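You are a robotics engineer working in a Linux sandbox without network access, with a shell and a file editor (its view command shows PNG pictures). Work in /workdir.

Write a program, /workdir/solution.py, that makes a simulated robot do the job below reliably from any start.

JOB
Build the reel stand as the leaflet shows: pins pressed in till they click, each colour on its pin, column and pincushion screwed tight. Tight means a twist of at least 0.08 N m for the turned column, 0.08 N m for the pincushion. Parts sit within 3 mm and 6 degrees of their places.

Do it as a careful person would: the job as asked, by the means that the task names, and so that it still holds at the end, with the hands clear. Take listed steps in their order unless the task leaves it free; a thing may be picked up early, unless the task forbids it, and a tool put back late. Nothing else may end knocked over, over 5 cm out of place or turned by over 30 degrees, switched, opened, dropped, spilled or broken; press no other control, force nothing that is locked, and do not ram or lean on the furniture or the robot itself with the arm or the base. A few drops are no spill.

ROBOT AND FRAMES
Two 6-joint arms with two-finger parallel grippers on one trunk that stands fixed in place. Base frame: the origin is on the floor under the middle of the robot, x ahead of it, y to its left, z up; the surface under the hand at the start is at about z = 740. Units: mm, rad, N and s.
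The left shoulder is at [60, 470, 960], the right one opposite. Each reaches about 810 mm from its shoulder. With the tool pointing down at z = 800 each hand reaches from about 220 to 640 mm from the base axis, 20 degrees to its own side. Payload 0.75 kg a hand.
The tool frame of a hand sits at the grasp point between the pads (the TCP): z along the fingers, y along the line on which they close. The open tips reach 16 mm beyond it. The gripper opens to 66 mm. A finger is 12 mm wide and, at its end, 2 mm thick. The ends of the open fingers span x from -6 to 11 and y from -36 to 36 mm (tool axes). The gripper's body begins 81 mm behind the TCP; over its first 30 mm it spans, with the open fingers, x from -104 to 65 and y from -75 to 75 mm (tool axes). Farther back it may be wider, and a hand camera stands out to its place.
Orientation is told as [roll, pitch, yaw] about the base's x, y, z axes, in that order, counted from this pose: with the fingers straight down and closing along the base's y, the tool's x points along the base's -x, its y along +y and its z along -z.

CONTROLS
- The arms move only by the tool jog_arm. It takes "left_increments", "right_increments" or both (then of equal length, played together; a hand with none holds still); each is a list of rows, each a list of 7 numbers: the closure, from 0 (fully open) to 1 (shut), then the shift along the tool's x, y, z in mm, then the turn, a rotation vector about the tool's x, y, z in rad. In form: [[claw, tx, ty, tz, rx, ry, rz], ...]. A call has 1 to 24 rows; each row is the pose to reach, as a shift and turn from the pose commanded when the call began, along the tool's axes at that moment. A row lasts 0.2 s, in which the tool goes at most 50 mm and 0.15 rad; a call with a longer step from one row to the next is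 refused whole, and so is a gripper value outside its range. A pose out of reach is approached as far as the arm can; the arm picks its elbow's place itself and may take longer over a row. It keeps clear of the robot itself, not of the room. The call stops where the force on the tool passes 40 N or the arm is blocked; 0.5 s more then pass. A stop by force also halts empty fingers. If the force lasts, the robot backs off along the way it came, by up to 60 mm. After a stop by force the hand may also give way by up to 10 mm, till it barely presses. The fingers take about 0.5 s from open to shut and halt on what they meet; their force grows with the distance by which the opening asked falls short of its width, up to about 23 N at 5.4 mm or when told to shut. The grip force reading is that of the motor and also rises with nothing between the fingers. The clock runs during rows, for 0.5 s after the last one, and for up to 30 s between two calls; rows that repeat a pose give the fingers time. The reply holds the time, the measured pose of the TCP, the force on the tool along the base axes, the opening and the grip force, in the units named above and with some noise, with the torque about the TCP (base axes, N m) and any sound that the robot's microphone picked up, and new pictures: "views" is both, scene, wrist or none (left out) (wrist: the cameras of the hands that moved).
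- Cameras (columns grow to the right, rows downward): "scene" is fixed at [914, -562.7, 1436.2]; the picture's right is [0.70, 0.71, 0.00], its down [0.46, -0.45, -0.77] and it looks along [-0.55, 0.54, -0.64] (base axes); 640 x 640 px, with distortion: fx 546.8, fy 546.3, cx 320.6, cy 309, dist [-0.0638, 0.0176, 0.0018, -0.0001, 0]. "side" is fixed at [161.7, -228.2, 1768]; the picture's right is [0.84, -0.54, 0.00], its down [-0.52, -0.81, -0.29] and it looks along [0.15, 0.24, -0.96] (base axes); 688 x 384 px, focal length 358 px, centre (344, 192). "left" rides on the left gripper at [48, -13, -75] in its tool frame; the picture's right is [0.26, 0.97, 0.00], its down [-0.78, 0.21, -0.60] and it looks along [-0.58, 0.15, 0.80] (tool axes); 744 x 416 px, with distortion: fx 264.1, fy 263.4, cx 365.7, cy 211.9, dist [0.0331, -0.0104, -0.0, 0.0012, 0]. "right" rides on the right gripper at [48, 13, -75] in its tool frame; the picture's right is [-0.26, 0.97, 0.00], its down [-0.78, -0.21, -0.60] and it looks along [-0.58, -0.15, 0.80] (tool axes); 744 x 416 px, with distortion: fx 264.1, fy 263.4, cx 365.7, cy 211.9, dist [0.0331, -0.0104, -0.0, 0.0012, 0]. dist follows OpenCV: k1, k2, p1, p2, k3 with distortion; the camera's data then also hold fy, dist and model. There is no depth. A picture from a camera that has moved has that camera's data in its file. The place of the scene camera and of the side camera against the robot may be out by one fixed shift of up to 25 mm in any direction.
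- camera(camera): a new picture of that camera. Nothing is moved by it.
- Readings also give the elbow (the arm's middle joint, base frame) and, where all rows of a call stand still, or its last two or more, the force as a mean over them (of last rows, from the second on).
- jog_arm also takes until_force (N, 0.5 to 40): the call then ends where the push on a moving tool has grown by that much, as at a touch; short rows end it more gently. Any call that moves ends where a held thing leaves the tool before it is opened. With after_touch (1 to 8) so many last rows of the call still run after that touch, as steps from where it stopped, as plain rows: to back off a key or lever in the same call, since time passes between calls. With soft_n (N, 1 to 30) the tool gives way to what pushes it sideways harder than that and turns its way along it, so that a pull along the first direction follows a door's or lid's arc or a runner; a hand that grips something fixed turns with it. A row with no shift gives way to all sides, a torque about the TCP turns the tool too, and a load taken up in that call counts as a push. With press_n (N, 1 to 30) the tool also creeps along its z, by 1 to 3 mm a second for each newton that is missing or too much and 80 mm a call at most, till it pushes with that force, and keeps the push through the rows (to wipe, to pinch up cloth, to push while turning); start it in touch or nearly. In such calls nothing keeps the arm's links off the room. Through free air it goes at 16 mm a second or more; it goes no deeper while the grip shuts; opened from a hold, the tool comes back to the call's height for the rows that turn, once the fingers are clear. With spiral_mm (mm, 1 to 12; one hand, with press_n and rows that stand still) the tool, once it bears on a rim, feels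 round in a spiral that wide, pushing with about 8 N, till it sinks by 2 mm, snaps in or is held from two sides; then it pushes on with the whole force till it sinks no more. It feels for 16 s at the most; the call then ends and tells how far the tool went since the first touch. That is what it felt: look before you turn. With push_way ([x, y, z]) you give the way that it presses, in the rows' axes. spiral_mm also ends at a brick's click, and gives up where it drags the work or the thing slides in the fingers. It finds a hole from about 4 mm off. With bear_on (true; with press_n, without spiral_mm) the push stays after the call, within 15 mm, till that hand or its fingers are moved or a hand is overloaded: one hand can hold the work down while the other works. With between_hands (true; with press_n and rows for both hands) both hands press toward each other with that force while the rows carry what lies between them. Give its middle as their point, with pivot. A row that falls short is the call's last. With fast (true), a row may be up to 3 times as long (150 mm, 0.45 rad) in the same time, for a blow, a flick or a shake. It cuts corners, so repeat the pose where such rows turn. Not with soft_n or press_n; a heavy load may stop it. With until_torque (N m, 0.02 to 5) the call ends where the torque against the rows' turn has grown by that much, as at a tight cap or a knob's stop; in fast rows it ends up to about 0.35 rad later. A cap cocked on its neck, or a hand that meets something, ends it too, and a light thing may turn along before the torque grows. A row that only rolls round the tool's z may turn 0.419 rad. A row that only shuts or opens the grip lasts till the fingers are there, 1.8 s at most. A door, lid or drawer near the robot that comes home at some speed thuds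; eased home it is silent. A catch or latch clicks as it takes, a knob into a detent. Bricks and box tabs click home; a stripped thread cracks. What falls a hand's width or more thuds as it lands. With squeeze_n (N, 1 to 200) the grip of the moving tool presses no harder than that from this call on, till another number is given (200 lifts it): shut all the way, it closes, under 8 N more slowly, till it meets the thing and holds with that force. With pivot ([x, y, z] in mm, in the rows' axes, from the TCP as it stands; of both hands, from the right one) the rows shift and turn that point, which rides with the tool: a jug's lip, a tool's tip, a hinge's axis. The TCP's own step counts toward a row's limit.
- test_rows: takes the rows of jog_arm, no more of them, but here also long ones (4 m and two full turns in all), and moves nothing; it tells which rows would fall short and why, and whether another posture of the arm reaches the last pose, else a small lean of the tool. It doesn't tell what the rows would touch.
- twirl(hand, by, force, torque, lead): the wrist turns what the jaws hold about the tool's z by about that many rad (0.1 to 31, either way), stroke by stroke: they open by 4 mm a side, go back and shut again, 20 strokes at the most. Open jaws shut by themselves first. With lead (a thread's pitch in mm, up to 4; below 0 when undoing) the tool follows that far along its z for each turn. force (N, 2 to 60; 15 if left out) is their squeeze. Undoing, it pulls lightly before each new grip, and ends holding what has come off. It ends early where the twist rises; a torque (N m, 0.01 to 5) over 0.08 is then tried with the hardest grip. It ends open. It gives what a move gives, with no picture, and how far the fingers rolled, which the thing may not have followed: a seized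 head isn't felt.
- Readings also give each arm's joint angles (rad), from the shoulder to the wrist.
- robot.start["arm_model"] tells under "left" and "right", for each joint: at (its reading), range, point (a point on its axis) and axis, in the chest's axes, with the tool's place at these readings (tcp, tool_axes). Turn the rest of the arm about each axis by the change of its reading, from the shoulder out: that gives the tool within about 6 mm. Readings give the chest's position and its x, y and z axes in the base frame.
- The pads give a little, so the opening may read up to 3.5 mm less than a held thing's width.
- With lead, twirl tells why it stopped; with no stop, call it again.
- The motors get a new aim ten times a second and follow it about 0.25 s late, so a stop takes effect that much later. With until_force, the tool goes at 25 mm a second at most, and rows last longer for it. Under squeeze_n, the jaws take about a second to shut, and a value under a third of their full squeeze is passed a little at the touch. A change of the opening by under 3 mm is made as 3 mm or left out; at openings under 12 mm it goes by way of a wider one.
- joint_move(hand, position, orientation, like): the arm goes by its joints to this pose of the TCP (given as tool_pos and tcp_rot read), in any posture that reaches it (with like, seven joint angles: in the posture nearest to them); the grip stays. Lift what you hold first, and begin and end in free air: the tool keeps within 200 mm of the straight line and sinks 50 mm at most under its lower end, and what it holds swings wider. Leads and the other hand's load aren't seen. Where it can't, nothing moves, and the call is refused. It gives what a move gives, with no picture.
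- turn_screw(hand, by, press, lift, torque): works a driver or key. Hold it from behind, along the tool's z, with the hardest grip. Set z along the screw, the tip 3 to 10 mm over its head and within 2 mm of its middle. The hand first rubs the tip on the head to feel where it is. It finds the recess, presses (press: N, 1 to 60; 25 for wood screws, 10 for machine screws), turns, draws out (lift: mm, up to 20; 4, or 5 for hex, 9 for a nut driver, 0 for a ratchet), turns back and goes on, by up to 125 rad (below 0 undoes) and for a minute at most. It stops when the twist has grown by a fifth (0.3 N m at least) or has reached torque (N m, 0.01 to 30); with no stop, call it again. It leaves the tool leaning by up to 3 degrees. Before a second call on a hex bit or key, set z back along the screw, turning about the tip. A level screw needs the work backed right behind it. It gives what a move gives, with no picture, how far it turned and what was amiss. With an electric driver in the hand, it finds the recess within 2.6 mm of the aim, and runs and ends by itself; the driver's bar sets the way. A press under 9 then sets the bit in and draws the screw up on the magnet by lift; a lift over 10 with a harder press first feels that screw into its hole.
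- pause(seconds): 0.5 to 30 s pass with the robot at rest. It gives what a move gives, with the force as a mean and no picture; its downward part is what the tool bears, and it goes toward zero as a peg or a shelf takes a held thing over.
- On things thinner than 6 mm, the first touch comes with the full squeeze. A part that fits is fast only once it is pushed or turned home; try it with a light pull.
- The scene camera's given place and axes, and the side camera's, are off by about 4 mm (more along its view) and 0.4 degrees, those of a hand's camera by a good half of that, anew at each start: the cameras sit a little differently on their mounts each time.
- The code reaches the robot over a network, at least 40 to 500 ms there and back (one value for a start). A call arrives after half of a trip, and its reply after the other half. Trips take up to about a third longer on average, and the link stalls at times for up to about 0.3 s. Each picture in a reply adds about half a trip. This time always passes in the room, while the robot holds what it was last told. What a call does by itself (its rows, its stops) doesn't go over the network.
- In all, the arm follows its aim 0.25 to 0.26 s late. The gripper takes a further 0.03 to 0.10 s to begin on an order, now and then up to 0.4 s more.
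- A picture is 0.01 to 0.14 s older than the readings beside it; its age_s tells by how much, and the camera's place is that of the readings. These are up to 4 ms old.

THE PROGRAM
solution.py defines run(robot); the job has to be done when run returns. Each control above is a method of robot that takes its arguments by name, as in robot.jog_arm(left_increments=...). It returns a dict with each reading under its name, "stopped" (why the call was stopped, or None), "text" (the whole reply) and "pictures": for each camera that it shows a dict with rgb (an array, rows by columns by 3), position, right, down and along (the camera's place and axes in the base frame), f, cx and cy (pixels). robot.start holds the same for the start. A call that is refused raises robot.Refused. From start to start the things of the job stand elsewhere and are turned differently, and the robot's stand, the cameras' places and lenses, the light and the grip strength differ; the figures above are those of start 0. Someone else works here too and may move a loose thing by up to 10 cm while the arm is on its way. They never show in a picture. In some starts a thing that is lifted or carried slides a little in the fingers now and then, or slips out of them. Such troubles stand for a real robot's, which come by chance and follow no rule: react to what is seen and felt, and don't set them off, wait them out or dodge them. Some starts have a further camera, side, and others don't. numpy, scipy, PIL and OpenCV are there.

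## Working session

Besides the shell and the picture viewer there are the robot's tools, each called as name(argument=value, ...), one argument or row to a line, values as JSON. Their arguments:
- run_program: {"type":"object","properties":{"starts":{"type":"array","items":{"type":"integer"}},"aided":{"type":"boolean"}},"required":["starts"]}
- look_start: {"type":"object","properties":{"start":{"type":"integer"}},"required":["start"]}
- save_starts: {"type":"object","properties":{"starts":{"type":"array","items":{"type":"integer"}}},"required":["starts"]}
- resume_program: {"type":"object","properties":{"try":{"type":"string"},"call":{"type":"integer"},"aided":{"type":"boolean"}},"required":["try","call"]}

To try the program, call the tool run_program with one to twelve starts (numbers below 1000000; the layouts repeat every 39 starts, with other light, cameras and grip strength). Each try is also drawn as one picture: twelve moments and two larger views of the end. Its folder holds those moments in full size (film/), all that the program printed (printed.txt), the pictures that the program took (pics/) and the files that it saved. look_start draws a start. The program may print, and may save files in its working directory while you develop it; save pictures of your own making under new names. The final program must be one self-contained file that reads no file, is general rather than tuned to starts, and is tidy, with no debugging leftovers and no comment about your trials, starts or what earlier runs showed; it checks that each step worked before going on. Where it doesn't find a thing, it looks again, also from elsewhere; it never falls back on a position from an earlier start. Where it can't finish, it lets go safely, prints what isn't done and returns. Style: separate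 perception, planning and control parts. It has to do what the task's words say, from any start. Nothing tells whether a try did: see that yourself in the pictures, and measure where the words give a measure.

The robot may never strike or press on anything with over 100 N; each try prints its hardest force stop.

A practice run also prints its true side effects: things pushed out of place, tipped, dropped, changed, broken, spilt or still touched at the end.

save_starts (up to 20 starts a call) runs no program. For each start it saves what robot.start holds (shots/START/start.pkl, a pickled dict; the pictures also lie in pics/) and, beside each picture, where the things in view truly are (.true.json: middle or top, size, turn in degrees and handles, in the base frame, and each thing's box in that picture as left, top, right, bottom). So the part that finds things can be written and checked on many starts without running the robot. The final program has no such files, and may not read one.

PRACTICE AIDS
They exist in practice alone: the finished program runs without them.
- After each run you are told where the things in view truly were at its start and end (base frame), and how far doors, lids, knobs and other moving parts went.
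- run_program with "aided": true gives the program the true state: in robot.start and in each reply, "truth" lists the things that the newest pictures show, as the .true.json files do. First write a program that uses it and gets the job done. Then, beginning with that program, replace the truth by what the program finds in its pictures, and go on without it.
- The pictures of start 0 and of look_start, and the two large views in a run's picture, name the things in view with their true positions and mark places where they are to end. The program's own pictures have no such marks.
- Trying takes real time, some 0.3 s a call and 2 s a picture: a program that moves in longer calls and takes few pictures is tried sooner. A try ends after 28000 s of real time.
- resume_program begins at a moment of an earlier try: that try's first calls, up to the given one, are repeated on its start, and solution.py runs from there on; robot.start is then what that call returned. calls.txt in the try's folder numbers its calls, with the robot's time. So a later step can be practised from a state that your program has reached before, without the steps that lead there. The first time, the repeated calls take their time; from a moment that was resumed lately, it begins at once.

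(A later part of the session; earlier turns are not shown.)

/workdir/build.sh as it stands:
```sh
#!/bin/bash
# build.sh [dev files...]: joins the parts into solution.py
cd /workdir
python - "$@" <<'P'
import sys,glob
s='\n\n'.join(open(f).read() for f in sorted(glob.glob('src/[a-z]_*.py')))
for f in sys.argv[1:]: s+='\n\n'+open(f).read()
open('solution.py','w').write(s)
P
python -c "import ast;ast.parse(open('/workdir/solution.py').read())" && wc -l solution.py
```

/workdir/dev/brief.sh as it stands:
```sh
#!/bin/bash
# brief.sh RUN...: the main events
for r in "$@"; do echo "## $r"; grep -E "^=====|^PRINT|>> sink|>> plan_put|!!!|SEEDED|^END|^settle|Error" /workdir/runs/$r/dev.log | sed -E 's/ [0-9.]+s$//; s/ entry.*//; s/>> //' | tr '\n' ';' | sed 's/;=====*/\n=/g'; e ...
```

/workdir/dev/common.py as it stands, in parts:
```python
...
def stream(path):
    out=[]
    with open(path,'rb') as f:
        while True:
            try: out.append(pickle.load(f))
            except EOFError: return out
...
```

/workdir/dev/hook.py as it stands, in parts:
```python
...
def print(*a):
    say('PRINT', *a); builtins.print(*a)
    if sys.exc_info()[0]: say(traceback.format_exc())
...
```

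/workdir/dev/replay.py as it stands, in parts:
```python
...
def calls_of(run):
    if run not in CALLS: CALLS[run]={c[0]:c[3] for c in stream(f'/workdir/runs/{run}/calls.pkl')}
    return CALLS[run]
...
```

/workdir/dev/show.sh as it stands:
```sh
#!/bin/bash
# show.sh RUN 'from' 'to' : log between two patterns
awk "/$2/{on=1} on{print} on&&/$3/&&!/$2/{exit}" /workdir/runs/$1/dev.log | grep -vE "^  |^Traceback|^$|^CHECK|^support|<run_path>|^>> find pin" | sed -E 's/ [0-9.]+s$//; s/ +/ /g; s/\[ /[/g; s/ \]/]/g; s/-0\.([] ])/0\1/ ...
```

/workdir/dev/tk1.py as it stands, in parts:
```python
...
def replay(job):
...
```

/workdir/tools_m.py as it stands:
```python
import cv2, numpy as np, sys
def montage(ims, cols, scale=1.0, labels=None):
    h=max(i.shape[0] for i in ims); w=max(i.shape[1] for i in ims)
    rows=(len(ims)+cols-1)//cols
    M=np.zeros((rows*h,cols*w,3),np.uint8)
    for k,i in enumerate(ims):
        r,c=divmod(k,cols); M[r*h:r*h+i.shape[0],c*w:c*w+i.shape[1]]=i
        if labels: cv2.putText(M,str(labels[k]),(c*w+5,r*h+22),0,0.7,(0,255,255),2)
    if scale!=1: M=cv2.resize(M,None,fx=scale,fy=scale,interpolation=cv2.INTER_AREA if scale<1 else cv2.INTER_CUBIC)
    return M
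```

```bash
cd /workdir && sed -n 380,720p src/c_perception.py
```

```text
        return inverse(inv(self.shoulder) @ T @ inv(self.tool_twist)) - self.x[:6]

    def jacobian(self, q, point):
        """The twist about point for each joint's turn."""
        _, axes, points = forward(q + self.x[:6])
        axes = axes @ self.shoulder[:3, :3].T
        return np.c_[np.cross(axes, point - carry(self.shoulder, points)), axes].T

    def _camera(self, q):
        tool = self.tool(q)
        camera, R = tool @ self.mount, tool[:3, :3]
        by_tool = np.block([[R, skew(tool[:3, 3] - camera[:3, 3]) @ R], [np.zeros((3, 3)), R]])
        return camera, np.hstack([self.jacobian(q, camera[:3, 3]), np.eye(6, 3), by_tool, by_tool])

    def predict(self, q):
        """The camera's pose and its covariance."""
        kept = np.ones(21)
        kept[15:] = 0 if self.last is None else .9 * np.exp(-norm(q - self.last) / .6)
        self.x, self.last = self.x * kept, q
        self.cov = self.cov * np.outer(kept, kept) + np.diag(np.r_[self.LASTING ** 2 * 1e-5,
                                                                   self.LOCAL ** 2 * (1 - kept[15:] ** 2)])
        camera, H = self._camera(q)
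        return camera, H @ self.cov @ H.T

    def correct(self, q, camera, camera_cov):
        """Takes in the camera's pose as fitted under the predicted covariance."""
        start = self.x
        for _ in range(3):
            expected, H = self._camera(q)
            S = H @ self.cov @ H.T
            gain = np.linalg.solve(S, H @ self.cov).T
            self.x = start + gain @ (twist_between(expected, camera) + H @ (self.x - start))
        self.cov = self.cov - .95 * gain @ (S - camera_cov) @ gain.T


def likeness(picture, others, part, slack=0.):
    """How much better the picture is explained with the part than without: in pixels, and as a share
    of the most that could be expected. The part may first slide by up to slack mm to where that is
    most. None where it is mostly out of sight."""
    uv, scale = picture.project(carry(part.T, part.skin)), norm(part.middle - picture.eye) / picture.f
    if picture.shows(uv).mean() < .35:
        return None
    step = max(1., np.ptp(uv, axis=0).max() / 40)
    n, rim = int(slack / scale / step), 5
    uv = picture.grid(step, uv.min(0) - (n + rim) * step, uv.max(0) + (n + rim + 1) * step)
    (_, who, with_part), (_, behind, without) = picture.render(others + [part], uv), picture.render(others, uv)
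    shown, seen, without = picture.shows(uv), hue(picture.sample(uv)), hue(without)
    covered, middle = np.uint8(who == len(others)), np.pad(np.ones(np.subtract(who.shape, 2 * n), bool), n)
    inside = np.nonzero(covered & middle)
    around = np.nonzero((cv2.dilate(covered, np.ones((9, 9))) > cv2.dilate(covered, np.ones((5, 5)))) & middle)
    if shown[inside].sum() < 12:
        return None
    offsets = np.unique(np.linspace(-n, n, 13).round().astype(int))
    slides, with_part = np.array(list(itertools.product(offsets, offsets))), hue(with_part[inside])
    k = inside[0] + slides[:, 1:], inside[1] + slides[:, :1]
    unexplained = np.where(behind < 0, COLOUR_CAP / 2, colour_gap(seen, without))
    gains = ((unexplained[k] - colour_gap(seen[k], with_part)) * shown[k]).sum(1)
    best = gains.argmax()
    ray = picture.rays(picture.project(part.middle) + slides[best] * step)
    if n and ray[2] < -.3:
        part.T = shift(*(picture.eye + ray * (part.middle - picture.eye)[2] / ray[2] - part.middle)) @ part.T
    most = (np.maximum(colour_gap(without[k][best], with_part), .08) * shown[k][best]).sum()
    k = around[0] + slides[best, 1], around[1] + slides[best, 0]
    spilt = (colour_gap(seen[k], np.median(with_part, axis=0)) < unexplained[k] - .05) & shown[k]
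    alone = np.clip(1.6 - 2.2 * spilt.sum() / max(shown[k].sum(), 1), 0, 1)
    return alone * gains[best] * step ** 2 / COLOUR_CAP, alone * gains[best] / max(most, 1.)


def colour_match(part, picture, others):
    """At every other pixel: the models' depth, and how much more it looks like the part than like them."""
    seen, (depth, behind, known) = hue(picture.rgb[::2, ::2]), picture.render(others, picture.grid(2))
    lathe, known = part.solids[0], np.float32(hue(known))
    areas = norm(lathe.steps) * (lathe.profile[:-1, 0] + lathe.profile[1:, 0]) * (1.2 + lathe.normals[:, 1])
    paint = hue(.9 * np.array(max(lathe.colours, key=lambda colour: areas[(lathe.colours == colour).all(1)].sum())))
    unexplained = np.where(behind < 0, COLOUR_CAP / 2, colour_gap(seen, known))
    if part.shiny:
        paint = known * (.35, .35, 0) + np.maximum(seen, known) * (0, 0, 1)
        unexplained *= 2 * (norm(cv2.morphologyEx(known, cv2.MORPH_GRADIENT, np.ones((3, 3)))) < .1) * (behind == 0)
    match = np.clip(unexplained - (1 + part.shiny) * colour_gap(seen, paint), 0, COLOUR_CAP)
    return np.float32(np.minimum(depth, 1e4)), np.float32(match)


def colour_spots(part, pictures, others, count):
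    """The places on the table that stand out by the part's main colour, as (score, spot), the best first.
    A shiny part stands out only by what looks upward."""
    standing = [part.height - 1] if part.shiny else np.array([.25, .5, .75]) * min(part.height, 80)
    layers = [standing] + ([[part.radius + 2]] if part.can_lie else [])
    radius, floor = 6. if part.shiny else max(part.radius, 5), plane(np.arange(-270, 260, 2), np.arange(-600, 600, 2), 0)
    floor[..., 2] = floor_at(floor)
    x, y = np.mgrid[-45:46, -45:46] * 2
    ring = np.abs(np.hypot(x, y) - 1.3 * radius - 16) < 5
    rings = [ring & (a * x + b * y > np.abs(b * x + a * y)) for a, b in ((1, 0), (-1, 0), (0, 1), (0, -1))]
    disc, *rings = (np.float32(k / k.sum()) for k in [np.hypot(x, y) < .85 * radius] + (rings if part.shiny else [ring]))
    total, weights = np.zeros((2, len(layers)) + floor.shape[:2])
    for picture in pictures:
        depth, match = colour_match(part, picture, others)
        for i, heights in enumerate(layers):
            gain = shown = 0
            for height in heights:
                uv, far = picture.project(floor + UP * height), norm(floor + UP * height - picture.eye)
                free = picture.shows(uv) & (picture.sample(uv).max(2) > 30) & (picture.sample(uv / 2, depth) > far - 15)
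                share = np.float32(free) / len(heights)
                gain, shown = gain + picture.sample(uv / 2, match) * share / COLOUR_CAP, shown + share
            weight = cv2.filter2D(shown, -1, disc) ** 2 * picture.f / far
            around = np.max([cv2.filter2D(gain, -1, ring) for ring in rings], axis=0)
            total[i] += weight * (cv2.filter2D(gain, -1, disc) - 2 * around)
            weights[i] += weight
    off_mat = np.maximum(np.maximum(MAT_X[0] - floor[..., 0], floor[..., 0] - MAT_X[1]), abs(floor[..., 1]) - MAT_Y[1])
    score, spots = (total / (weights + .6)).max(0) * np.interp(off_mat, (35, 70), (1, .5)), []
    for other in others:
        if isinstance(other, Part):
            score[norm((floor - other.middle)[..., :2]) < other.radius + radius] = 0
    while len(spots) < count and score.max() > .04:
        spots.append((score.max(), floor.reshape(-1, 3)[score.argmax()] * (1, 1, 0)))
        score[norm((floor - spots[-1][1])[..., :2]) < radius + 15] = 0
    return spots


def resting_poses(part, spot):
    """The ways in which the part could rest with its middle over spot, as (pose, covariance)."""
    floor, half = float(floor_at(spot)), UP * part.height / 2
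    edges = [(spot[0] - MAT_X[0], (-1, 0, 0)), (MAT_X[1] - spot[0], (1, 0, 0)),
             (spot[1] - MAT_Y[0], (0, -1, 0)), (MAT_Y[1] - spot[1], (0, 1, 0))]
    inside, outward = min(edges)
    near_edge = abs(inside) < part.radius + 10
    stands = [(EYE, level, spread((5, 5, .3), (.004, .004, .3))) for level in
              ((0., -MAT_THICKNESS) if near_edge else (floor,))]
    if near_edge:
        lean = np.arctan(1.3 * MAT_THICKNESS / (2 * part.radius))
        stands.append((rot(np.cross(UP, outward) * lean), part.radius * np.sin(lean) - MAT_THICKNESS,
                       spread((5, 5, 1.5), (.1, .1, .3), pivot=half)))
    for R, level, cov in stands:
        yield pose(R, spot * (1, 1, 0) - R @ half * (1, 1, 0) + UP * level), cov
    if part.can_lie:
        for yaw in np.arange(0, np.pi if part.two_way else 2 * np.pi, np.pi / 8):
            R = rot(UP * yaw) @ rot((0, np.pi / 2, 0))
            cov = spread((5, 5, .4), (.01, .04, .25), rot(UP * yaw), R @ half)
            yield pose(R, spot * (1, 1, 0) - R @ half + UP * (floor + part.radius)), cov


def misfit(part):
    """How far the part is from resting on the mat or the table, in mm."""
    skin = carry(part.T, part.skin)
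    sunk, afloat = (floor_at(skin, -2) - skin[:, 2]).max(), (skin[:, 2] - floor_at(skin, 2)).min()
    overhanging = part.T[2, 2] > .998 and part.T[2, 3] > floor_at(part.middle, 2) + 3
    return max(sunk, afloat, 6. * overhanging)


def best_turn(picture, part, others):
    """A keyed part's pose, turned about its axis to where the picture shows its pegs."""
    bare, scores = Body(part.name, part.solids[:1], part.T), 0
    turns = np.array([part.T @ spin(angle) for angle in np.radians(np.arange(0, 360, 2))])
    for peg in part.solids[1:]:
        axis = peg.at + np.outer(np.linspace(peg.profile[0, 1] + 3, peg.profile[-1, 1] - 1, 8), UP)
        points = axis @ turns[:, :3, :3].transpose(0, 2, 1) + turns[:, None, :3, 3]
        uv = picture.project(points)
        depth, _, behind = picture.render(others + [bare], uv)
        seen, shown = hue(picture.sample(uv)), picture.shows(uv) & (depth > norm(points - picture.eye) - 2)
        scores += ((colour_gap(seen, hue(behind)) - colour_gap(seen, hue(.85 * peg.colours[0]))) * shown).sum(1)
    return turns[scores.argmax()]


def settle(part, picture, others, spot, witnesses=()):
    """The resting pose near spot that explains the picture best, and further pictures too, as
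    (share, pose, covariance)."""
    near = [body for body in others if not isinstance(body, Part) or norm(body.middle - spot) < 160]

    def fitted(picture, T, cov, reaches):
        part.T = T
        return fit(picture, near + [part], free={part: cov}, wanted=[part], reaches=reaches).qualities[part], part.T

    def refined(T, cov):
        if part.keyed:
            fitted(picture, T, cov, (12, 6))
            T = best_turn(picture, part, near)
        quality, T = fitted(picture, T, cov, (6, 4, 2.5))
        pixels, share = likeness(picture, near, part) or (0, 0)
        odds = np.exp(-(misfit(part) / 6) ** 2) * (1 if T[2, 2] > .7 else .8)
        votes = [quality, quality] + [fitted(other, T, spread(2, .03), (3,))[0] for other in witnesses]
        return odds * max(pixels, 0) ** .5 * (.1 + np.mean(votes)), (share + quality) / 2, T, cov

    ranked = []
    for part.T, cov in resting_poses(part, spot):
        seen = likeness(picture, near, part, 14)
        if seen:
            ranked.append((seen[0] + 1e6 * (part.T[2, 2] > .7), part.T, cov))
    results = [refined(T, cov) for _, T, cov in sorted(ranked, key=lambda entry: -entry[0])[:7]]
    if part.shiny:
        results += [refined(part.flipped(T), cov) for _, _, T, cov in results if T[2, 2] < .7]
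    return max(results, key=lambda result: result[0])[1:] if results else (0., None, None)


def brass_share(picture, pin, others):
    """How much of a pin's length in sight looks like brass, which mirrors anything but blue; else None."""
    points = carry(pin.T, np.outer(np.linspace(.3, .95, 14) * pin.height, UP))
    shown = picture.open_to(points, others)
    return (hue(picture.sample(picture.project(points)[None])[0])[shown, 1] < -.35).mean() if shown.sum() > 3 else None


def support(picture, part, others):
    """How well the picture's colours bear a part out at its pose, up to 1; None if it is out of sight."""
    if part.slim:
        share = brass_share(picture, part, others)
        return share and .8 * share
    T = part.T
    seen = picture.open_to(carry(T, part.skin[::5]), others).mean() > .6 and likeness(picture, others, part, 7)
    part.T = T
    return np.clip(seen[1], -.3, .8) if seen else None


def agreement(part, pictures, others):
    """How well the pictures that show its place bear the part out there, as a mean share."""
    total, weights = 0., .3
    for picture in pictures:
        share, weight = support(picture, part, others), np.sqrt(picture.f / norm(part.middle - picture.eye))
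        if share is not None:
            total, weights = total + weight * share, weights + weight
    return total / weights


def clearest(pictures, part, spot, others):
    """The picture that shows a part at this spot best, and up to two more that show it well."""
    around = spot + np.array([(a, b, c) for a in (-1, 1) for b in (-1, 1) for c in (0, 1)]) * part.radius
    clarity = {p: p.open_to(around, others).mean() ** 3 * p.f / norm(spot - p.eye) for p in pictures}
    ranked = sorted(pictures, key=clarity.get, reverse=True)
    return ranked[:1] + [picture for picture in ranked[1:3] if clarity[picture] > .3]


def search(part, pictures, others, count=3):
    """Looks for a loose part anywhere in the pictures; gives the share and the pose at the best place."""
    best = (0., None)
    for score, spot in colour_spots(part, pictures, others, count):
        picture, *witnesses = clearest(pictures, part, spot, others)
        share, part.T, _ = settle(part, picture, others, spot, witnesses)
        if part.T is not None:
            share = (share + agreement(part, pictures, others) + 2 * score) / 4
            best = max(best, (share, part.T), key=lambda result: result[0])
        if best[0] > .36:
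            break
    return best


def refit(picture, bodies, part, guesses, margin):
    """Moves the part to the best of the guesses, given as (pose, covariance), if that fits the picture's
    edges better than its present pose by the margin; tells whether it did."""
    def trial(T, cov, reaches):
        part.T = T
        result = fit(picture, bodies, free={part: cov}, wanted=[part], reaches=reaches)
        return result.qualities[part], result.counts[part], part.T

    start = part.T
    quality, count, _ = trial(start, spread((.1, .1, .3), .003), (2.5,))
    trials = [trial(T, cov, (4, 2.5)) for T, cov in guesses]
    best, T = max(((q * min(1, n / (.6 * count + 1)), T) for q, n, T in trials), key=lambda result: result[0])
    part.T = T if best > quality + margin else start
    return best > quality + margin


def track_load(picture, bodies, load, swayed):
    """Moves a held part to where the picture shows it, if that is clearly elsewhere: it may have slid
    down in the fingers or, once it has touched something, swayed between the pads."""
    pad, across = carry(picture.fingers.T, PAD), picture.fingers.T[:3, 1]
    down = unit(across * across[2] - UP)
    axes = np.c_[np.cross(across, down), across, down]

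    def guess(slide, angle, sway):
        T = shift(*pad + slide * down) @ pose(rot(across * angle)) @ shift(*-pad) @ load.T
        return T, spread((.1, .1, 1.5), (.003, sway, .003), axes, pad - T[:3, 3])

    guesses = [guess(slide, 0, .003) for slide in np.arange(-3, load.height - load.grip_height + 12, 3)]
    if swayed:
        guesses += [guess(slide, angle, .04) for slide in (-3, 0) for angle in np.linspace(-.24, .24, 7)]
    refit(picture, bodies + [picture.fingers], load, guesses, .18 if swayed else .12)


def is_perched(picture, bodies, part, entry):
    """Whether a part that should be on its seat is clearly higher up; if so, it is moved there."""
    guesses = [(shift(z=height) @ part.T, spread((.7, .7, 1.2), (.08, .08, .01), pivot=UP * part.height / 2))
               for height in np.arange(6, entry + 3, 3)]
    return refit(picture, bodies, part, guesses, .2)


class Scene:
    """All that is known of the things on the table. holders tells what each built-in part sits on."""
    BASE_PLAY = spread((.7, .7, .05), (.0005, .0005, .006))
    TIER_PLAY = spread((.25, .25, .1), (.002, .002, .02))

    def __init__(self):
        self.board, self.base, self.easel = make_board(), make_base(), make_easel()
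        self.pins = [make_pin(f'pin {k + 1}') for k in range(len(HOLDERS))]
        self.reels = {colour: make_reel(colour) for colour in (*LARGE_REELS, *SMALL_REELS)}
        self.column, self.tier, self.thimble, self.cushion = make_column(), make_tier(), make_thimble(), make_cushion()
        self.parts = [*self.pins, self.tier, self.cushion, self.column, *self.reels.values(), self.thimble]
        self.holders = {}

    def known(self, *but):
        bodies = [self.board, self.base, self.easel, *self.parts]
        return [body for body in bodies if body.T is not None and body not in but]

    @property
    def tier_turn(self):
        """How far the tier is turned from the base."""
        local = inv(self.base.T) @ self.tier.T
        return np.arctan2(local[1, 0], local[0, 0])

    def turn_tier(self, angle):
        """Notes that the tier, with all that it carries, sits on the column at this turn."""
        motion = self.base.T @ shift(z=TIER_SEAT) @ spin(angle) @ inv(self.tier.T)
        for body in [self.tier] + [part for part, holder in self.holders.items() if holder is self.tier]:
            body.T = motion @ body.T

    def see(self, arm, free=None):
        """Takes in the hand's newest picture: corrects the arm's calibration, the stand and the free
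        parts (a dict of covariances). Gives the picture and the fit."""
        picture, calibration = Picture(arm.reply['pictures'][arm.name]), arm.calibration
        picture.T, cov = calibration.predict(arm.q)
        riders = [make_fingers(arm.opening + (1.2 if arm.claw == 1 else 0), arm.tool)]
        if arm.load:
            arm.load.T = arm.tool @ arm.in_hand
            riders.append(arm.load)
        picture.hide(*riders)
        free = {self.base: self.BASE_PLAY, **(free or {})}
        if self.tier in self.holders:
            self.turn_tier(self.tier_turn)
            free.setdefault(self.tier, self.TIER_PLAY)
        landmarks = [self.board, *free, *(part for part in self.holders if part not in (self.thimble, self.cushion))]
        doubt = np.sqrt(np.trace(cov[3:, 3:]))
        if doubt > .035:
            orient(picture, [self.board, self.base], cov, min(2 * doubt, .2))
        picture.balance(self.known())
        result = fit(picture, self.known() + riders[:1], cov, free, riders, landmarks, holders=self.holders)
        if result.quality > .3:
            calibration.correct(arm.q, picture.T, result.camera_cov)
        for body in free:
            body.cov = result.covs[body]
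        picture.fingers = riders[0]
        return picture, result
```

```bash
cd /workdir && dev/brief.sh 019_start82 019_start99 019_start77 | cut -c1-700
```

```text
## 019_start82
========== finding the stand t0 cpu0
= finding the parts t5 cpu1
= pin for the blue reel t39 cpu27;plan_put cost 0.5 pitch 30 arc 0;sink pin 3 miss[-0.13 -1.19  9.33];sink pin 3 miss[-0.14  0.2   0.83];plan_put cost 0.2 pitch 20 arc 0;sink pin 3 miss[ 0.26 -0.24  1.2 ];#65 jog_arm !!! None snap
= pin for the green reel t197 cpu35;plan_put cost 0.6 pitch 30 arc 0;sink pin 2 miss[-0.28  0.52  1.12];plan_put cost 0.5 pitch 30 arc 0;sink pin 2 miss[-0.83  1.42  8.69];sink pin 2 miss[-0.55 -0.81  1.15];PRINT pin for the green reel: the pin did not click
= pin for the green reel t332 cpu44;PRINT pin for the green reel: the pin did not click
= pin for the green reel t350 cpu44;PRINT pin for the green reel: the pin did not click
= pin for the green reel t373 cpu44;PRINT pin for the green reel: the pin did not click
= pin for the green reel t397 cpu45;#161 jog_arm !!! None snap
= pin for the yellow reel t420 cpu45;plan_put cost 0.5 pitch 30 arc 0;sink pin 1 miss[-0.39 -0.56  9.6 ];sink pin 1 miss[0.01 0.23 9.07];sink pin 1 miss[0.26 0.37 1.34];plan_put cost 0.1 pitch 15 arc 0;sink pin 1 miss[ 0.57 -0.46  0.95];#214 jog_arm !!! None snap
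= pin for the red reel t558 cpu56;plan_put cost 0.6 pitch 30 arc 0;sink pin 4 miss[-0.49  0.37  1.13];#245 jog_arm !!! None snap
= column t639 cpu60;settle column 0.66;plan_put cost 1.9 pitch 20 arc 105;sink column miss[-0.64 -0.72  3.89]
= blue reel t945 cpu72;settle blue reel 0.73;plan_put cost 0.2 pitch 20 arc 0;#362 jog_arm !!! None pop;sink blue reel miss[-0.03  0.25 42.51];#363 jog_arm !!! None snap
= green reel t984 cpu78;PRINT green reel: no grip brings the green reel to its place
= green reel t984 cpu79;PRINT green reel: no grip brings the green reel to its place
= green reel t1004 cpu81;PRINT green reel: no grip brings the green reel to its place
= green reel t1028 cpu84;PRINT green reel: no grip brings the green reel to its place
= green reel t1052 cpu86;PRINT green reel: no grip brings the green reel to its place
= green reel t1076 cpu89;PRINT green reel: no grip brings the green reel to its place
= green reel t1100 cpu91;PRINT green reel: no grip brings the green reel to its place
= green reel t1124 cpu94;PRINT green reel: no grip brings the green reel to its place
= taking the hands away t1148 cpu96;PRINT UNDONE ['green reel', 'yellow reel', 'red reel', 'check of the large reels'];END cpu 96.092071175 t 1162.5;
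## 019_start99
========== finding the stand t0 cpu0
= finding the parts t4 cpu1
= pin for the blue reel t40 cpu26;plan_put cost 0.1 pitch 15 arc 0;sink pin 4 miss[ 0.28 -0.32  1.48];#42 jog_arm !!! None snap
= pin for the green reel t134 cpu32;plan_put cost 0.3 pitch 25 arc 0;sink pin 3 miss[0.69 0.42 9.02];sink pin 3 miss[0.36 0.5  1.09];#80 jog_arm !!! None snap
= pin for the yellow reel t219 cpu38;plan_put cost 0.7 pitch 35 arc 0;sink pin 1 miss[0.01 0.62 1.76];#108 jog_arm !!! None snap
= pin for the red reel t287 cpu43;plan_put cost 1.0 pitch 35 arc 0;sink pin 2 miss[-0.45  0.81  1.59];#141 jog_arm !!! None snap
= column t372 cpu50;settle column 0.67;plan_put cost 0.8 pitch 5 arc 240;sink column miss[ 0.22 -0.37  4.12]
= blue reel t642 cpu63;settle blue reel 0.76;plan_put cost 0.0 pitch 5 arc 0;sink blue reel miss[-0.25  0.43 43.32]
= green reel t682 cpu69;settle green reel 0.84;plan_put cost 0.1 pitch 5 arc 0;#260 jog_arm !!! None pop;sink green reel miss[-0.37 -0.31 42.3 ];#261 jog_arm !!! None snap
= yellow reel t715 cpu74;settle yellow reel 0.58;PRINT yellow reel: the fingers missed the yellow reel
= yellow reel t732 cpu76;settle yellow reel 0.67;PRINT yellow reel: the fingers missed the yellow reel
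= yellow reel t761 cpu80;settle yellow reel 0.67;PRINT yellow reel: the fingers missed the yellow reel
= yellow reel t788 cpu83;settle yellow reel 0.66;PRINT yellow reel: the fingers missed the yellow reel
= yellow reel t817 cpu87;settle yellow reel 0.65;PRINT yellow reel: the fingers missed the yellow reel
= yellow reel t845 cpu89;settle yellow reel 0.67;PRINT yellow reel: the fingers missed the yellow reel
= yellow reel t873 cpu93;settle yellow reel 0.65;PRINT yellow reel: the fingers missed the yellow reel
= yellow reel t902 cpu97;settle yellow reel 0.68;PRINT yellow reel: the fingers missed the yellow reel
= taking the hands away t930 cpu101;PRINT UNDONE ['yellow reel', 'red reel', 'check of the large reels'];END cpu 100.845443109 t 942.2;
## 019_start77
========== finding the stand t0 cpu0
= finding the parts t5 cpu1
= column t37 cpu28;settle column 0.67;plan_put cost 1.7 pitch 25 arc 120;sink column miss[-0.24 -0.71  3.73]
= upper tier t327 cpu37;settle upper tier 0.67;plan_put cost 0.2 pitch 20 arc 0;sink upper tier miss[ 1.43  0.1  22.47];sink upper tier miss[-1.85  0.07 46.96];sink upper tier miss[ 0.5  -0.56 -0.02]
= turn of the bare tier t408 cpu45
= orange reel t425 cpu47;settle orange reel 0.83;plan_put cost 0.4 pitch 26 arc 0;sink orange reel miss[-0.2  -0.92 13.72]
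= purple reel t468 cpu51;settle purple reel 0.64;plan_put cost 2.1 pitch 66 arc 0;sink purple reel miss[ 0.51  0.49 14.83]
= pink reel t510 cpu56;settle pink reel 0.81;plan_put cost 0.4 pitch 25 arc 0;sink pink reel miss[ 0.05  0.24 13.04]
= thimble t550 cpu60;settle thimble 0.62;PRINT thimble: the fingers missed the thimble
= thimble t576 cpu63;settle thimble 0.59;PRINT thimble: the fingers missed the thimble
= thimble t608 cpu67;settle thimble 0.65;PRINT thimble: the fingers missed the thimble
= thimble t638 cpu70;settle thimble 0.59;PRINT thimble: the fingers missed the thimble
= thimble t670 cpu74;settle thimble 0.59;PRINT thimble: the fingers missed the thimble
= thimble t701 cpu78;settle thimble 0.61;PRINT thimble: the fingers missed the thimble
= thimble t732 cpu82;settle thimble 0.58;PRINT thimble: the fingers missed the thimble
= thimble t764 cpu86;settle thimble 0.59;PRINT thimble: the fingers missed the thimble
= taking the hands away t796 cpu91;PRINT UNDONE ['thimble', 'turn of the loaded tier', 'pincushion', 'check of the whole'];END cpu 90.670617344 t 809.5;
```

```bash
cd /workdir && dev/show.sh 019_start82 'sink pin 2 miss.-0.55' 'pin for the yellow' | head -90
```

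```text
>> sink pin 2 miss[-0.55 -0.81 1.15] entry 8.6
#112 t317 withdraw r err[0.8 0.7 2.] F[6 6 -2] open19.6
#112 see r q0.83 n490 tool[0 0.5 0.3] base[0.2 -0.2]
#112 see r q0.83 n490 tool[0 0 0] base[0.2 -0.1]
#113 t320 travel r err[-0.3 0.5 0.8] F[-2 -2 1] open0.0
#113 see r q0.88 n371 tool[0 -0.1 -0.7] base[0.1 -0.1]
#114 t323 approach r err[0.2 -0.4 -0.1] F[1 0 2] open0.0
#115 t324 press_home r err[0.6 -2.8 -2.7] F[-2 -1 2] open0.0
#116 t326 press_home r err[0.9 -2.3 0.1] F[-1 -1 1] open0.0
#119 t332 press_home r err[-1.8 -0.7 -2.7] F[1 1 -2] open0.0
#119 see r q0.81 n366 tool[0 0.2 0.3] base[0.1 -0.2]
PRINT pin for the green reel: the pin did not click
========== pin for the green reel t332 cpu44
#121 t337 retreat r err[-1.2 -0.4 -0.2] F[8 6 1] open14.0
#123 t340 travel r err[-0.9 -1. -2.2] F[-7 -6 1] open0.0
#123 see r q0.81 n375 tool[0.2 -0.2 0.1] base[0.1 -0.2]
#124 t342 approach r err[-0.1 -0.2 0.5] F[1 1 1] open0.0
#125 t344 press_home r err[-0.4 -0.8 -1.1] F[2 1 1] open0.0
#126 t346 press_home r err[-0.8 -1.5 -3.2] F[-4 -3 0] open0.0
#128 t350 press_home r err[-1.7 -0.9 -3.3] F[1 1 -3] open0.0
#128 see r q0.80 n367 tool[-0.2 0.1 0] base[0.1 -0.3]
PRINT pin for the green reel: the pin did not click
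========== pin for the green reel t350 cpu44
#130 t355 retreat r err[0.2 -0.2 -0.6] F[8 6 0] open14.0
#132 t358 travel r err[-1.4 -1.2 -2.6] F[-6 -6 0] open0.0
#132 see r q0.80 n375 tool[-0.1 -0.1 0.2] base[0.1 -0.2]
#133 t361 approach r err[-1.1 -0.4 -1.3] F[1 0 0] open0.0
#134 t363 approach r err[0.3 -0.4 -0.1] F[-2 -1 2] open0.0
#135 t365 press_home r err[0.4 -0.7 -1.4] F[2 1 1] open0.0
#136 t367 press_home r err[0.9 -0.5 0.5] F[-1 0 1] open0.0
#137 t369 press_home r err[0 -1. -1.4] F[1 1 0] open0.0
#139 t373 press_home r err[0.8 0 5.7] F[0 -1 -1] open0.0
#139 see r q0.80 n370 tool[0.3 0 -0.1] base[0.1 -0.3]
PRINT pin for the green reel: the pin did not click
========== pin for the green reel t373 cpu44
#141 t378 retreat r err[0.4 0.7 0.7] F[8 6 1] open14.0
#143 t381 travel r err[-1.2 -1.4 -2.] F[-5 -5 1] open0.0
#143 see r q0.79 n381 tool[-0.1 0.1 0.1] base[0.1 -0.3]
#144 t383 approach r err[-1.3 -0.5 -3.2] F[2 1 1] open0.0
#145 t386 approach r err[0.7 0.2 1.] F[1 0 1] open0.0
#146 t388 press_home r err[-0.4 -0.7 -1.5] F[-2 0 1] open0.0
#147 t389 press_home r err[0.2 -0.4 -0.5] F[0 0 0] open0.0
#148 t391 press_home r err[0.8 -0.2 1.6] F[0 1 1] open0.0
#151 t397 press_home r err[-1.2 -0.6 0.3] F[2 0 -1] open0.0
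#151 see r q0.89 n387 tool[0.1 -0.1 -0.4] base[0.2 -0.1]
PRINT pin for the green reel: the pin did not click
========== pin for the green reel t397 cpu45
#153 t402 retreat r err[-1.8 -1. 0.7] F[1 1 -2] open14.0
#155 t405 travel r err[-0.8 -0.7 -2.8] F[-6 -5 0] open0.0
#155 see r q0.87 n378 tool[-0.2 -0.1 0.2] base[0.1 -0.1]
#156 t407 approach r err[-0.5 -1. -2.1] F[1 2 2] open0.0
#157 t410 approach r err[-0.3 0.8 2.2] F[1 0 2] open0.0
#158 t412 press_home r err[0.5 1.4 1.5] F[3 3 3] open0.0
#159 t413 press_home r err[1.9 2.2 4.3] F[2 1 6] open0.0
#161 jog_arm !!! None snap
#163 t420 press_home r err[-0.8 -0.3 -0.7] F[2 2 -2] open0.0
#163 see r q0.90 n384 tool[0.1 0.1 0] base[0.2 -0.2]
========== pin for the yellow reel t420 cpu45
```

```bash
cd /workdir && cat dev/v2.py dev/replay.py && ls runs/019_start82 runs/019_start82/see | head -60 && sed -n 110,122p runs/019_start82/calls.txt | cut -c1-260
```

```text
exec(open('/workdir/dev/replay.py').read())
# v2.py RUN:CALL:part:half[:dz] ... -> picture | overlay | rendering
rows=[]
for a in sys.argv[1:]:
    f=a.split(':'); run,n,name,half=f[0],int(f[1]),f[2].replace('_',' '),int(f[3])
    sc,arm,free=load_see(run,n); p,r=sc.see(arm,free); part=sc.by[name]
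    at=part.middle if len(f)<5 else carry(part.T,UP*float(f[4]))
    u,v=p.project(at).astype(int); u=int(np.clip(u,half,744-half)); v=int(np.clip(v,half,416-half)); b=(u-half,v-half,u+half,v+half); z=int(np.ceil(210/half))
    rows.append(np.hstack([cv2.resize(i,(420,420),interpolation=cv2.INTER_AREA) for i in (overlay(p,sc.known(),z,b,1.6,False),overlay(p,sc.known(),z,b,1.6),rendered(p,sc.known(),z,b,1.6))]))
cv2.imwrite('v/a.png',np.vstack(rows))
exec(open('/workdir/dev/common.py').read())
class Mock(Arm):
    def __init__(s): pass
CALLS={}
def calls_of(run):
    if run not in CALLS: CALLS[run]={c[0]:c[3] for c in stream(f'/workdir/runs/{run}/calls.pkl')}
    return CALLS[run]
PICS={}
def load_see(run,n,tag=''):
    calls=calls_of(run); run=f'/workdir/runs/{run}'
    d=pickle.load(open(f'{run}/see/{n:04d}{tag}.pkl','rb')); sc=Scene()
    by={x.name:x for x in [sc.base,sc.easel]+sc.parts}
    for k,(T,cov) in d['poses'].items(): by[k].T,by[k].cov=T,cov
    sc.holders={by[k]:by[h[0] if isinstance(h,tuple) else h] for k,h in d.get('fitted',{}).items()}; sc.by=by
    a=Mock(); a.calibration=Calibration.__new__(Calibration); a.calibration.__dict__=d['cal']
    a.q,a.opening,a.name,a.in_hand,a.load=d['q'],d['opening'],d['name'],d['in_hand'],by.get(d['load'])
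    a.claw=d.get('claw',1 if a.load else .5)
    if n in calls: a.q=readq(calls[n],a.name); a.truth=calls[n].get('truth')
    if run not in PICS: PICS[run]=[(f,json.load(open(f))['position']) for f in sorted(glob.glob(f'{run}/pics/*.json')) if not f.endswith('true.json')]
    fs=[f for f,p in PICS[run] if f.endswith(a.name+'.json') and np.allclose(p,d['shot']['position'],atol=.06)]
    f=fs[0].replace('.json','.png')
    a.reply=dict(pictures={a.name:dict(d['shot'],rgb=cv2.imread(f)[...,::-1].copy())})
    return sc,a,{by[k]:c for k,c in d['free'].items()}
def sees(run): return sorted({int(os.path.basename(f)[:4]) for f in glob.glob(f'/workdir/runs/{run}/see/*.pkl')})
def overlay(picture,bodies,z=2,box=None,gain=1.3,dots=True,**k):
    im=cv2.resize(np.clip(picture.rgb*gain,0,255).astype(np.uint8)[...,::-1],None,fx=z,fy=z,interpolation=cv2.INTER_CUBIC)
    if dots:
        for u,v in Edges(picture,bodies,**k).uv: cv2.circle(im,(int((z*u+(z-1)/2)*16),int((z*v+(z-1)/2)*16)),14,(0,255,0),-1,cv2.LINE_AA,4)
    return im if box is None else im[max(box[1],0)*z:box[3]*z,max(box[0],0)*z:box[2]*z]
def rendered(picture,bodies,z,box,gain=1.3):
    uv=picture.grid(1/z,box[:2],box[2:]); return np.clip(picture.render(bodies,uv)[2][...,::-1]*gain,0,255).astype(np.uint8)
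runs/019_start82:
calls.pkl
calls.txt
dev.log
film
film.png
moves.pkl
pics
printed.txt
see
solution.py
state
survey.pkl

runs/019_start82/see:
0005.pkl
0006.pkl
0007.pkl
0008.pkl
0010.pkl
0011.pkl
0012.pkl
0013.pkl
0015.pkl
0016.pkl
0017.pkl
0018.pkl
0019.pkl
0021.pkl
0022.pkl
0023.pkl
0030.pkl
0031.pkl
0042.pkl
0043.pkl
0044.pkl
0045.pkl
0047.pkl
0048.pkl
0049.pkl
0059.pkl
0059b.pkl
0060.pkl
0067.pkl
0069.pkl
0070.pkl
0071.pkl
0072.pkl
0074.pkl
0075.pkl
0076.pkl
0089.pkl
0090.pkl
0091.pkl
0092.pkl
0094.pkl
0095.pkl
0096.pkl
0102.pkl
0103.pkl
110 312.6 s jog_arm
111 314.6 s jog_arm
112 317.0 s jog_arm
113 320.0 s jog_arm
114 322.6 s jog_arm
115 324.5 s jog_arm
116 326.4 s jog_arm
117 328.1 s jog_arm
118 329.9 s jog_arm
119 331.9 s jog_arm
120 334.1 s jog_arm
121 336.8 s jog_arm
122 337.9 s joint_move
```

```bash
cd /workdir && ./build.sh && cat dev/common.py && python dev/v2.py 019_start82:113:pin_2:70:57 019_start82:123:pin_2:70:57 019_start82:151:pin_2:70:57
```

```text
2196 solution.py
import os
os.environ['OMP_NUM_THREADS']=os.environ['OPENBLAS_NUM_THREADS']='1'
import sys,pickle,glob,json,time
sys.path.insert(0,'/workdir')
from tools_m import montage
for _f in sorted(glob.glob('/workdir/src/[a-z]_*.py')): exec(compile(open(_f).read(),_f,'exec'))
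def angle_between(a,b): return float(np.arctan2(norm(np.cross(a,b)),a@b))
def wrap(a): return (a+np.pi)%(2*np.pi)-np.pi
np.set_printoptions(precision=1,suppress=True,linewidth=170)
def truth(s):
    th={}
    for f in glob.glob(f'/workdir/shots/{s%39}/pics/*.true.json'):
        for t in json.load(open(f))['things']: th[(t['name'],tuple(t['centre']))]=t
    return list(th.values())
def centre(s):
    b=[t for t in truth(s) if 'board' in t['name']][0]['centre'];return np.array([b[0]+45,b[1],746])
RUNS=[('006_start1',1),('006_start4',4),('006_start8',8),('006_start13',13),('007_start3',3),('007_start5',5),('007_start12',12),('007_start22',22),('007_start29',29),('007_start38',38)]
def stream(path):
    out=[]
    with open(path,'rb') as f:
        while True:
            try: out.append(pickle.load(f))
            except EOFError: return out
def readq(r,h):
    side=1 if h=='right' else -1
    return inverse(pose(Rotation.from_euler('xyz',r[h+'_tcp_rot']).as_matrix()@DOWN,np.array(r[h+'_tool_pos'])-(60,-470*side,960)))
```

View /workdir/v/a.png

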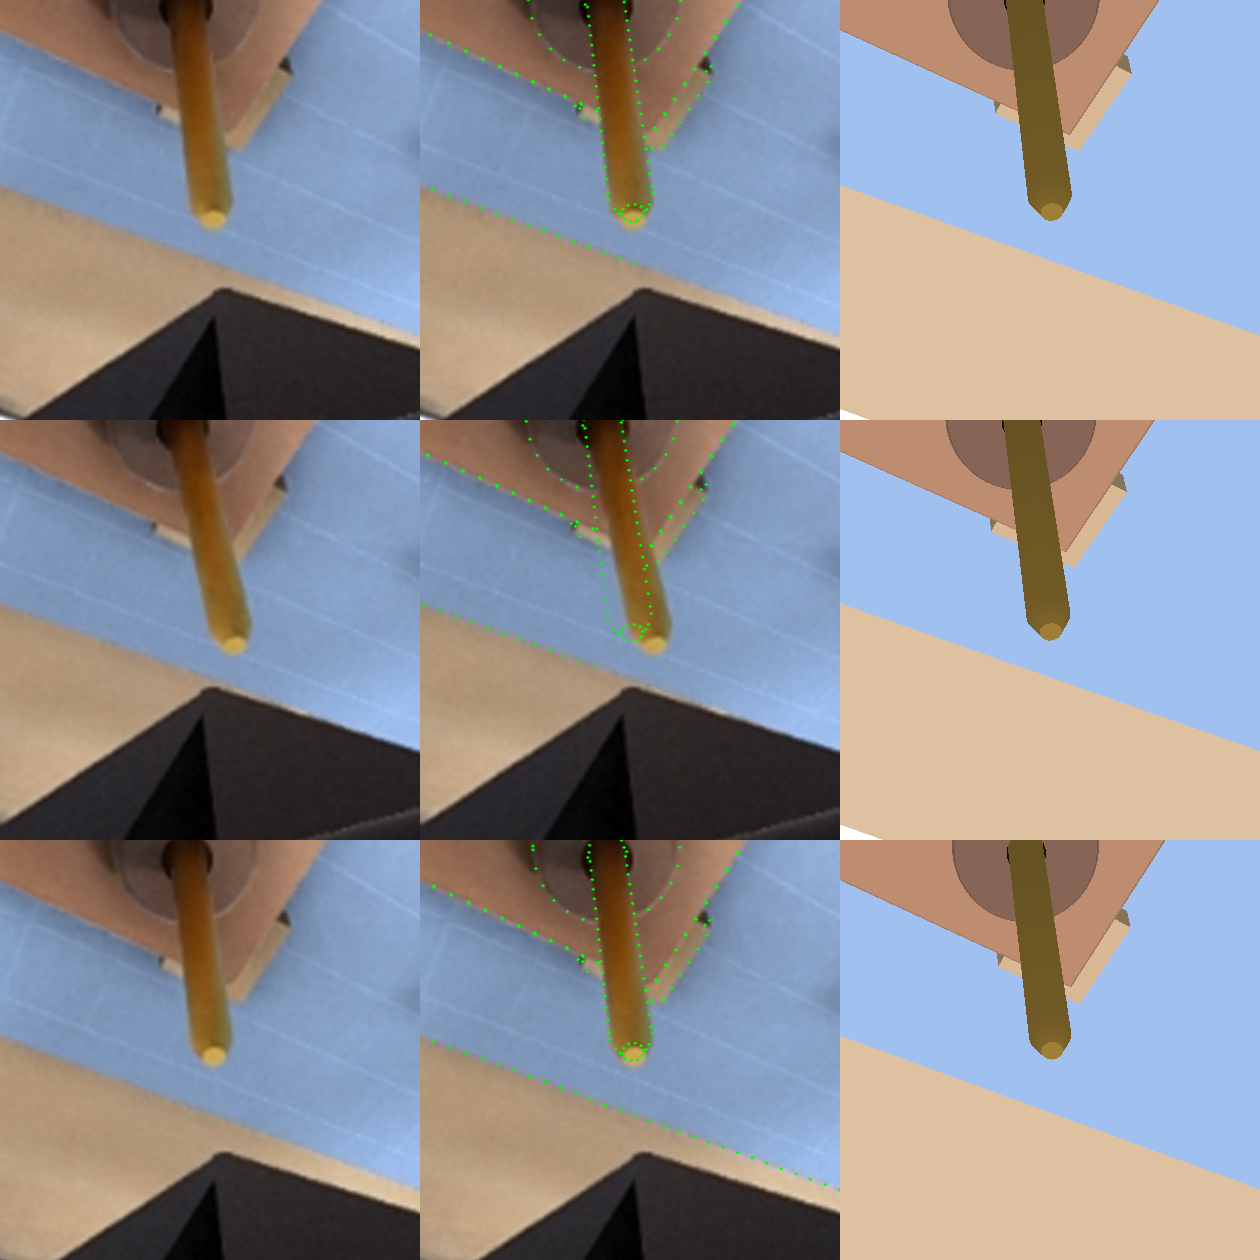

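```bash
cd /workdir && cat > /tmp/a.py <<'E'
exec(open('/workdir/dev/replay.py').read())
np.set_printoptions(precision=1,suppress=True,linewidth=200)
mv=stream('/workdir/runs/019_start82/moves.pkl'); calls=calls_of('019_start82')
for m in mv:
    if 112<m['n']<165:
        print(m['n'],m['kind'][:5],'dwant',(m['path'][-1]-m['q0'])*1e3,'aim-q',(m['aim']-m['q'])*1e3,'err',(m['q']-m['path'][-1])*1e3,'trim',m['trim']*1e3)
print(np.round(mv[[m['n'] for m in mv].index(114)]['q'],2).tolist())
for n in (114,115,116,117,118,119): print(n,calls[n]['right_tool_pos'],calls[n]['right_contact_force'])
E
python /tmp/a.py
```

```text
113 trave dwant [ -51.5  183.7 -437.7  199.8  335.6 -415.4] aim-q [ -1.5  -7.9 -12.6   2.1   3.   -0.7] err [ 1.5 -4.3  6.6 -2.1 -5.   0.7] trim [0. 0. 0. 0. 0. 0.]
114 appro dwant [ -0.9  17.9  13.4   1.6 -25.6  -1.2] aim-q [ -1.4 -11.2  -4.8  -8.7  -1.8   3.9] err [-2.6 -1.   2.8  7.7 -2.2 -6.9] trim [0. 0. 0. 0. 0. 0.]
115 press dwant [ 2.6  3.4  2.4 -7.4 -5.5  6.3] aim-q [  4.8 -15.3  -3.1  -1.8  -7.4   0.3] err [-2.8  3.9 -1.  -4.1  5.1  4.9] trim [ 2.   0.7 -2.1 -5.9  1.7  5.3]
116 press dwant [  2.8  -1.3   5.9   4.3 -12.5  -5.5] aim-q [  4.4 -12.3  -0.5  -0.9  -9.9  -0.8] err [-2.4  0.9 -3.7 -5.   7.5  6.1] trim [ 2.   0.7 -2.1 -5.9  1.7  5.3]
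119 press dwant [  2.2 -28.4 -55.6   7.   58.5  -4.5] aim-q [  3.2 -47.3 -10.7   3.   -7.7  -1. ] err [ 2.8  3.6 -1.4 -7.9  9.3  6.3] trim [ 2.   0.7 -2.1 -5.9  1.7  5.3]
121 retre dwant [  -3.5 -161.   176.7    2.   -15.4   -4.8] aim-q [ -2.3 -38.6 -11.5  -6.2   1.8   2.1] err [ 0.3 -3.9  7.3  1.3 -0.2  0.2] trim [ 2.   0.7 -2.1 -5.9  1.7  5.3]
123 trave dwant [   0.9  159.9 -154.7    9.8  -24.4   -0.3] aim-q [  1.2 -12.3 -15.2  -2.2  -5.6   1.9] err [-1.2  0.1  5.2  3.2  1.6 -1.9] trim [0. 0. 0. 0. 0. 0.]
124 appro dwant [  0.8   8.9  27.7   1.5 -44.   -3.3] aim-q [-3.2 -8.1 -8.6 -3.6 -0.1 -2.4] err [-0.8 -4.   6.6  2.6 -3.9 -0.6] trim [0. 0. 0. 0. 0. 0.]
125 press dwant [ 0.8  6.5 -1.5 -2.3 -3.7  0.1] aim-q [  1.7  -7.2 -13.8  -4.2   1.1   1.4] err [-1.1 -1.9  6.7  2.2 -2.1 -0.9] trim [ 0.6  3.1 -5.1 -2.   3.   0.5]
126 press dwant [ 1.1  4.6 -2.  -1.9 -5.3  0.4] aim-q [  2.   -7.2 -19.9  -3.6   4.4   1. ] err [-1.4 -1.9 12.9  1.6 -5.4 -0.5] trim [ 0.6  3.1 -5.1 -2.   3.   0.5]
128 press dwant [  1.  -18.8 -67.4   0.5  77.    4.8] aim-q [  2.6 -41.7 -22.6   2.6   1.1   1.6] err [ 2.   0.2  7.5 -5.6  1.9  1.9] trim [ 0.6  3.1 -5.1 -2.   3.   0.5]
130 retre dwant [  -3.8 -158.5  171.5    2.1  -12.8   -5. ] aim-q [ -2.2 -43.7  -1.5  -3.8  -1.4   0.9] err [-1.2  3.7 -5.5  2.8  4.4 -3.4] trim [ 0.6  3.1 -5.1 -2.   3.   0.5]
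132 trave dwant [   2.1  159.7 -172.7    5.1    1.     2.1] aim-q [  2.6 -12.4 -15.2   7.1  -6.5   1.8] err [ 1.4  0.2  5.2 -6.1  4.5  1.2] trim [0. 0. 0. 0. 0. 0.]
133 appro dwant [ -1.1  11.3  22.8   7.  -43.8  -3.2] aim-q [-3.2 -9.8 -9.9 -6.6 -2.8  1.6] err [-0.8 -2.3  7.9  5.6 -1.2 -4.6] trim [0. 0. 0. 0. 0. 0.]
134 appro dwant [ 0.8  2.3 -7.9 -5.6  1.2  4.6] aim-q [ -3.3  -6.5 -16.8  -2.7   4.7  -1.4] err [-0.  -3.9  8.7 -2.6 -7.7  2. ] trim [ 0.6  1.8 -6.1 -4.3  0.9  3.6]
135 press dwant [ 0.   6.4 -3.6  2.9  0.1 -2.5] aim-q [  0.4  -9.  -15.8   2.4   4.8  -1. ] err [ 0.3  0.3  3.9 -5.5 -4.5  3.7] trim [ 0.6  3.5 -9.9 -3.2  4.3  2.7]
136 press dwant [-0.3  2.4  0.9  5.8 -2.9 -4.2] aim-q [  0.9  -5.4 -17.6   1.4   7.    0.1] err [-0.3 -3.3  5.8 -4.5 -6.7  2.7] trim [ 0.6  3.5 -9.9 -3.2  4.3  2.7]
137 press dwant [ 0.3  6.1 -1.3  4.8 -0.6 -3.2] aim-q [  0.8  -4.7 -24.3   0.7   8.8   0.8] err [-0.2 -4.  12.4 -3.9 -8.5  2. ] trim [ 0.6  3.5 -9.9 -3.2  4.3  2.7]
139 press dwant [ -0.  -17.2 -72.7   3.6  90.2   2.1] aim-q [  0.7 -38.4  -6.9   0.9  -7.4   6.8] err [ -0.   -2.6 -13.   -3.1  11.7  -1.1] trim [ 0.6  3.5 -9.9 -3.2  4.3  2.7]
141 retre dwant [  -3.8 -163.   180.9    2.3  -17.6   -5.3] aim-q [ -4.1 -38.2 -13.8  -1.3   9.8  -1.9] err [ 0.7 -1.6  2.  -0.8 -5.5  1.6] trim [ 0.6  3.5 -9.9 -3.2  4.3  2.7]
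143 trave dwant [   3.5  165.5 -149.8    6.2  -16.1    3.3] aim-q [  4.3  -3.6 -32.3   1.5   5.5   3.4] err [-0.3 -8.5 22.3 -0.5 -9.5 -0.4] trim [0. 0. 0. 0. 0. 0.]
144 appro dwant [  0.5  18.4   8.7   0.3 -31.6  -0.5] aim-q [ -5.3 -13.   -9.    1.5  -2.1  -2. ] err [ 1.3  0.9  7.  -2.5 -1.9 -1. ] trim [0. 0. 0. 0. 0. 0.]
145 appro dwant [-1.3 -0.9 -7.   2.5  1.9  1. ] aim-q [ -3.  -18.6   7.3  -4.7 -11.7   0.9] err [ -1.9   5.8 -14.7   5.6   9.2  -3.2] trim [-1.  -0.7 -5.4  1.9  1.4  0.7]
146 press dwant [  1.9  -3.2  19.7  -5.4 -16.7   2.6] aim-q [  1.4 -17.9   0.5  -4.6 -10.4   3.2] err [-1.5  2.6 -1.5  4.1  3.9 -1. ] trim [-0.1 -3.2  1.  -0.5 -2.6  2.1]
147 press dwant [  1.5   0.1   6.1  -3.8 -11.2   0.5] aim-q [  1.9 -17.8   2.6  -5.4  -9.8   4. ] err [-2.   2.4 -3.6  4.9  3.3 -1.9] trim [-0.1 -3.2  1.  -0.5 -2.6  2.1]
148 press dwant [  2.    0.4   8.   -4.6 -10.5   1.4] aim-q [  1.7 -14.5   2.2  -3.8  -8.3   3. ] err [-1.8 -0.8 -3.2  3.3  1.8 -0.9] trim [-0.1 -3.2  1.  -0.5 -2.6  2.1]
151 press dwant [  3.7 -27.7 -65.8  -1.2  80.1   4.8] aim-q [  2.7 -40.2 -21.6   1.5  -0.3  -0.5] err [ 1.2 -7.4 12.6 -3.  -2.2  5.6] trim [-0.1 -3.2  1.  -0.5 -2.6  2.1]
153 retre dwant [  -4.2 -155.4  164.8    2.2   -9.2   -5.3] aim-q [ -4.1 -39.  -11.   -1.2  -5.2  -1.6] err [-0.1 -7.2 10.   1.7  2.6  0.7] trim [-0.1 -3.2  1.  -0.5 -2.6  2.1]
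155 trave dwant [   3.9  181.8 -192.2   -5.9    7.5    3.2] aim-q [  3.9 -23.7   6.7   0.2 -17.2  -1. ] err [  0.1  11.6 -16.7  -1.2  17.2   4. ] trim [0. 0. 0. 0. 0. 0.]
156 appro dwant [ -0.1   1.   42.3   2.4 -54.4  -6.2] aim-q [ -2.7 -11.8  -8.5  -3.7  -2.5  -2. ] err [-1.3 -0.4  6.5  2.7 -1.5 -1. ] trim [0. 0. 0. 0. 0. 0.]
157 appro dwant [ 1.3  0.4 -6.5 -2.7  1.5  1. ] aim-q [ -4.6  -4.8 -15.1  -2.    3.2  -2.3] err [ 1.6 -7.1  8.1 -1.  -6.1  0.1] trim [ 1.   0.3 -5.  -2.1  1.1  0.8]
158 press dwant [-1.6  9.5 -3.   1.3 -1.5 -0.6] aim-q [ -1.2  -6.4 -12.6  -0.3   7.6  -1.1] err [ 1.5 -2.4  2.1 -1.3 -7.8  1.9] trim [ 0.3  3.4 -8.5 -1.6  3.8  0.8]
159 press dwant [-1.5  5.   2.8  1.6  0.3 -2.4] aim-q [ -1.1  -2.5 -13.7   0.1  15.   -1.2] err [  1.4  -6.3   3.2  -1.7 -15.3   2. ] trim [ 0.3  3.4 -8.5 -1.6  3.8  0.8]
163 press dwant [ -1.9 -14.6 -55.3   1.   76.2   3.3] aim-q [ -3.9 -35.8 -31.   -2.    9.6   5. ] err [ 0.2 -5.4 12.5  0.4 -5.8 -1.2] trim [ 0.3  3.4 -8.5 -1.6  3.8  0.8]
164 trave dwant [ -501.8 -1363.8  1548.4   -77.5   238.    315.8] aim-q [ -2.9 -17.   -3.   -1.7   2.8   9.2] err [-1.1 -0.3  1.   0.7 -2.8 -6.2] trim [0. 0. 0. 0. 0. 0.]
[0.65, 1.09, 0.57, 0.09, 1.06, -0.17]
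114 [586.8, -49.3, 839.3] [0.9, 0.5, 2.3]
115 [587.2, -51.7, 833.7] [-1.8, -1.3, 1.7]
116 [587.5, -51.3, 833.5] [-0.8, -1.1, 1.3]
117 [582.7, -56.9, 819.7] [-0.8, -1.2, 1.6]
118 [585.3, -53.7, 825.8] [0.1, 0.8, -0.4]
119 [584.7, -49.6, 858.7] [0.9, 0.8, -1.7]
```

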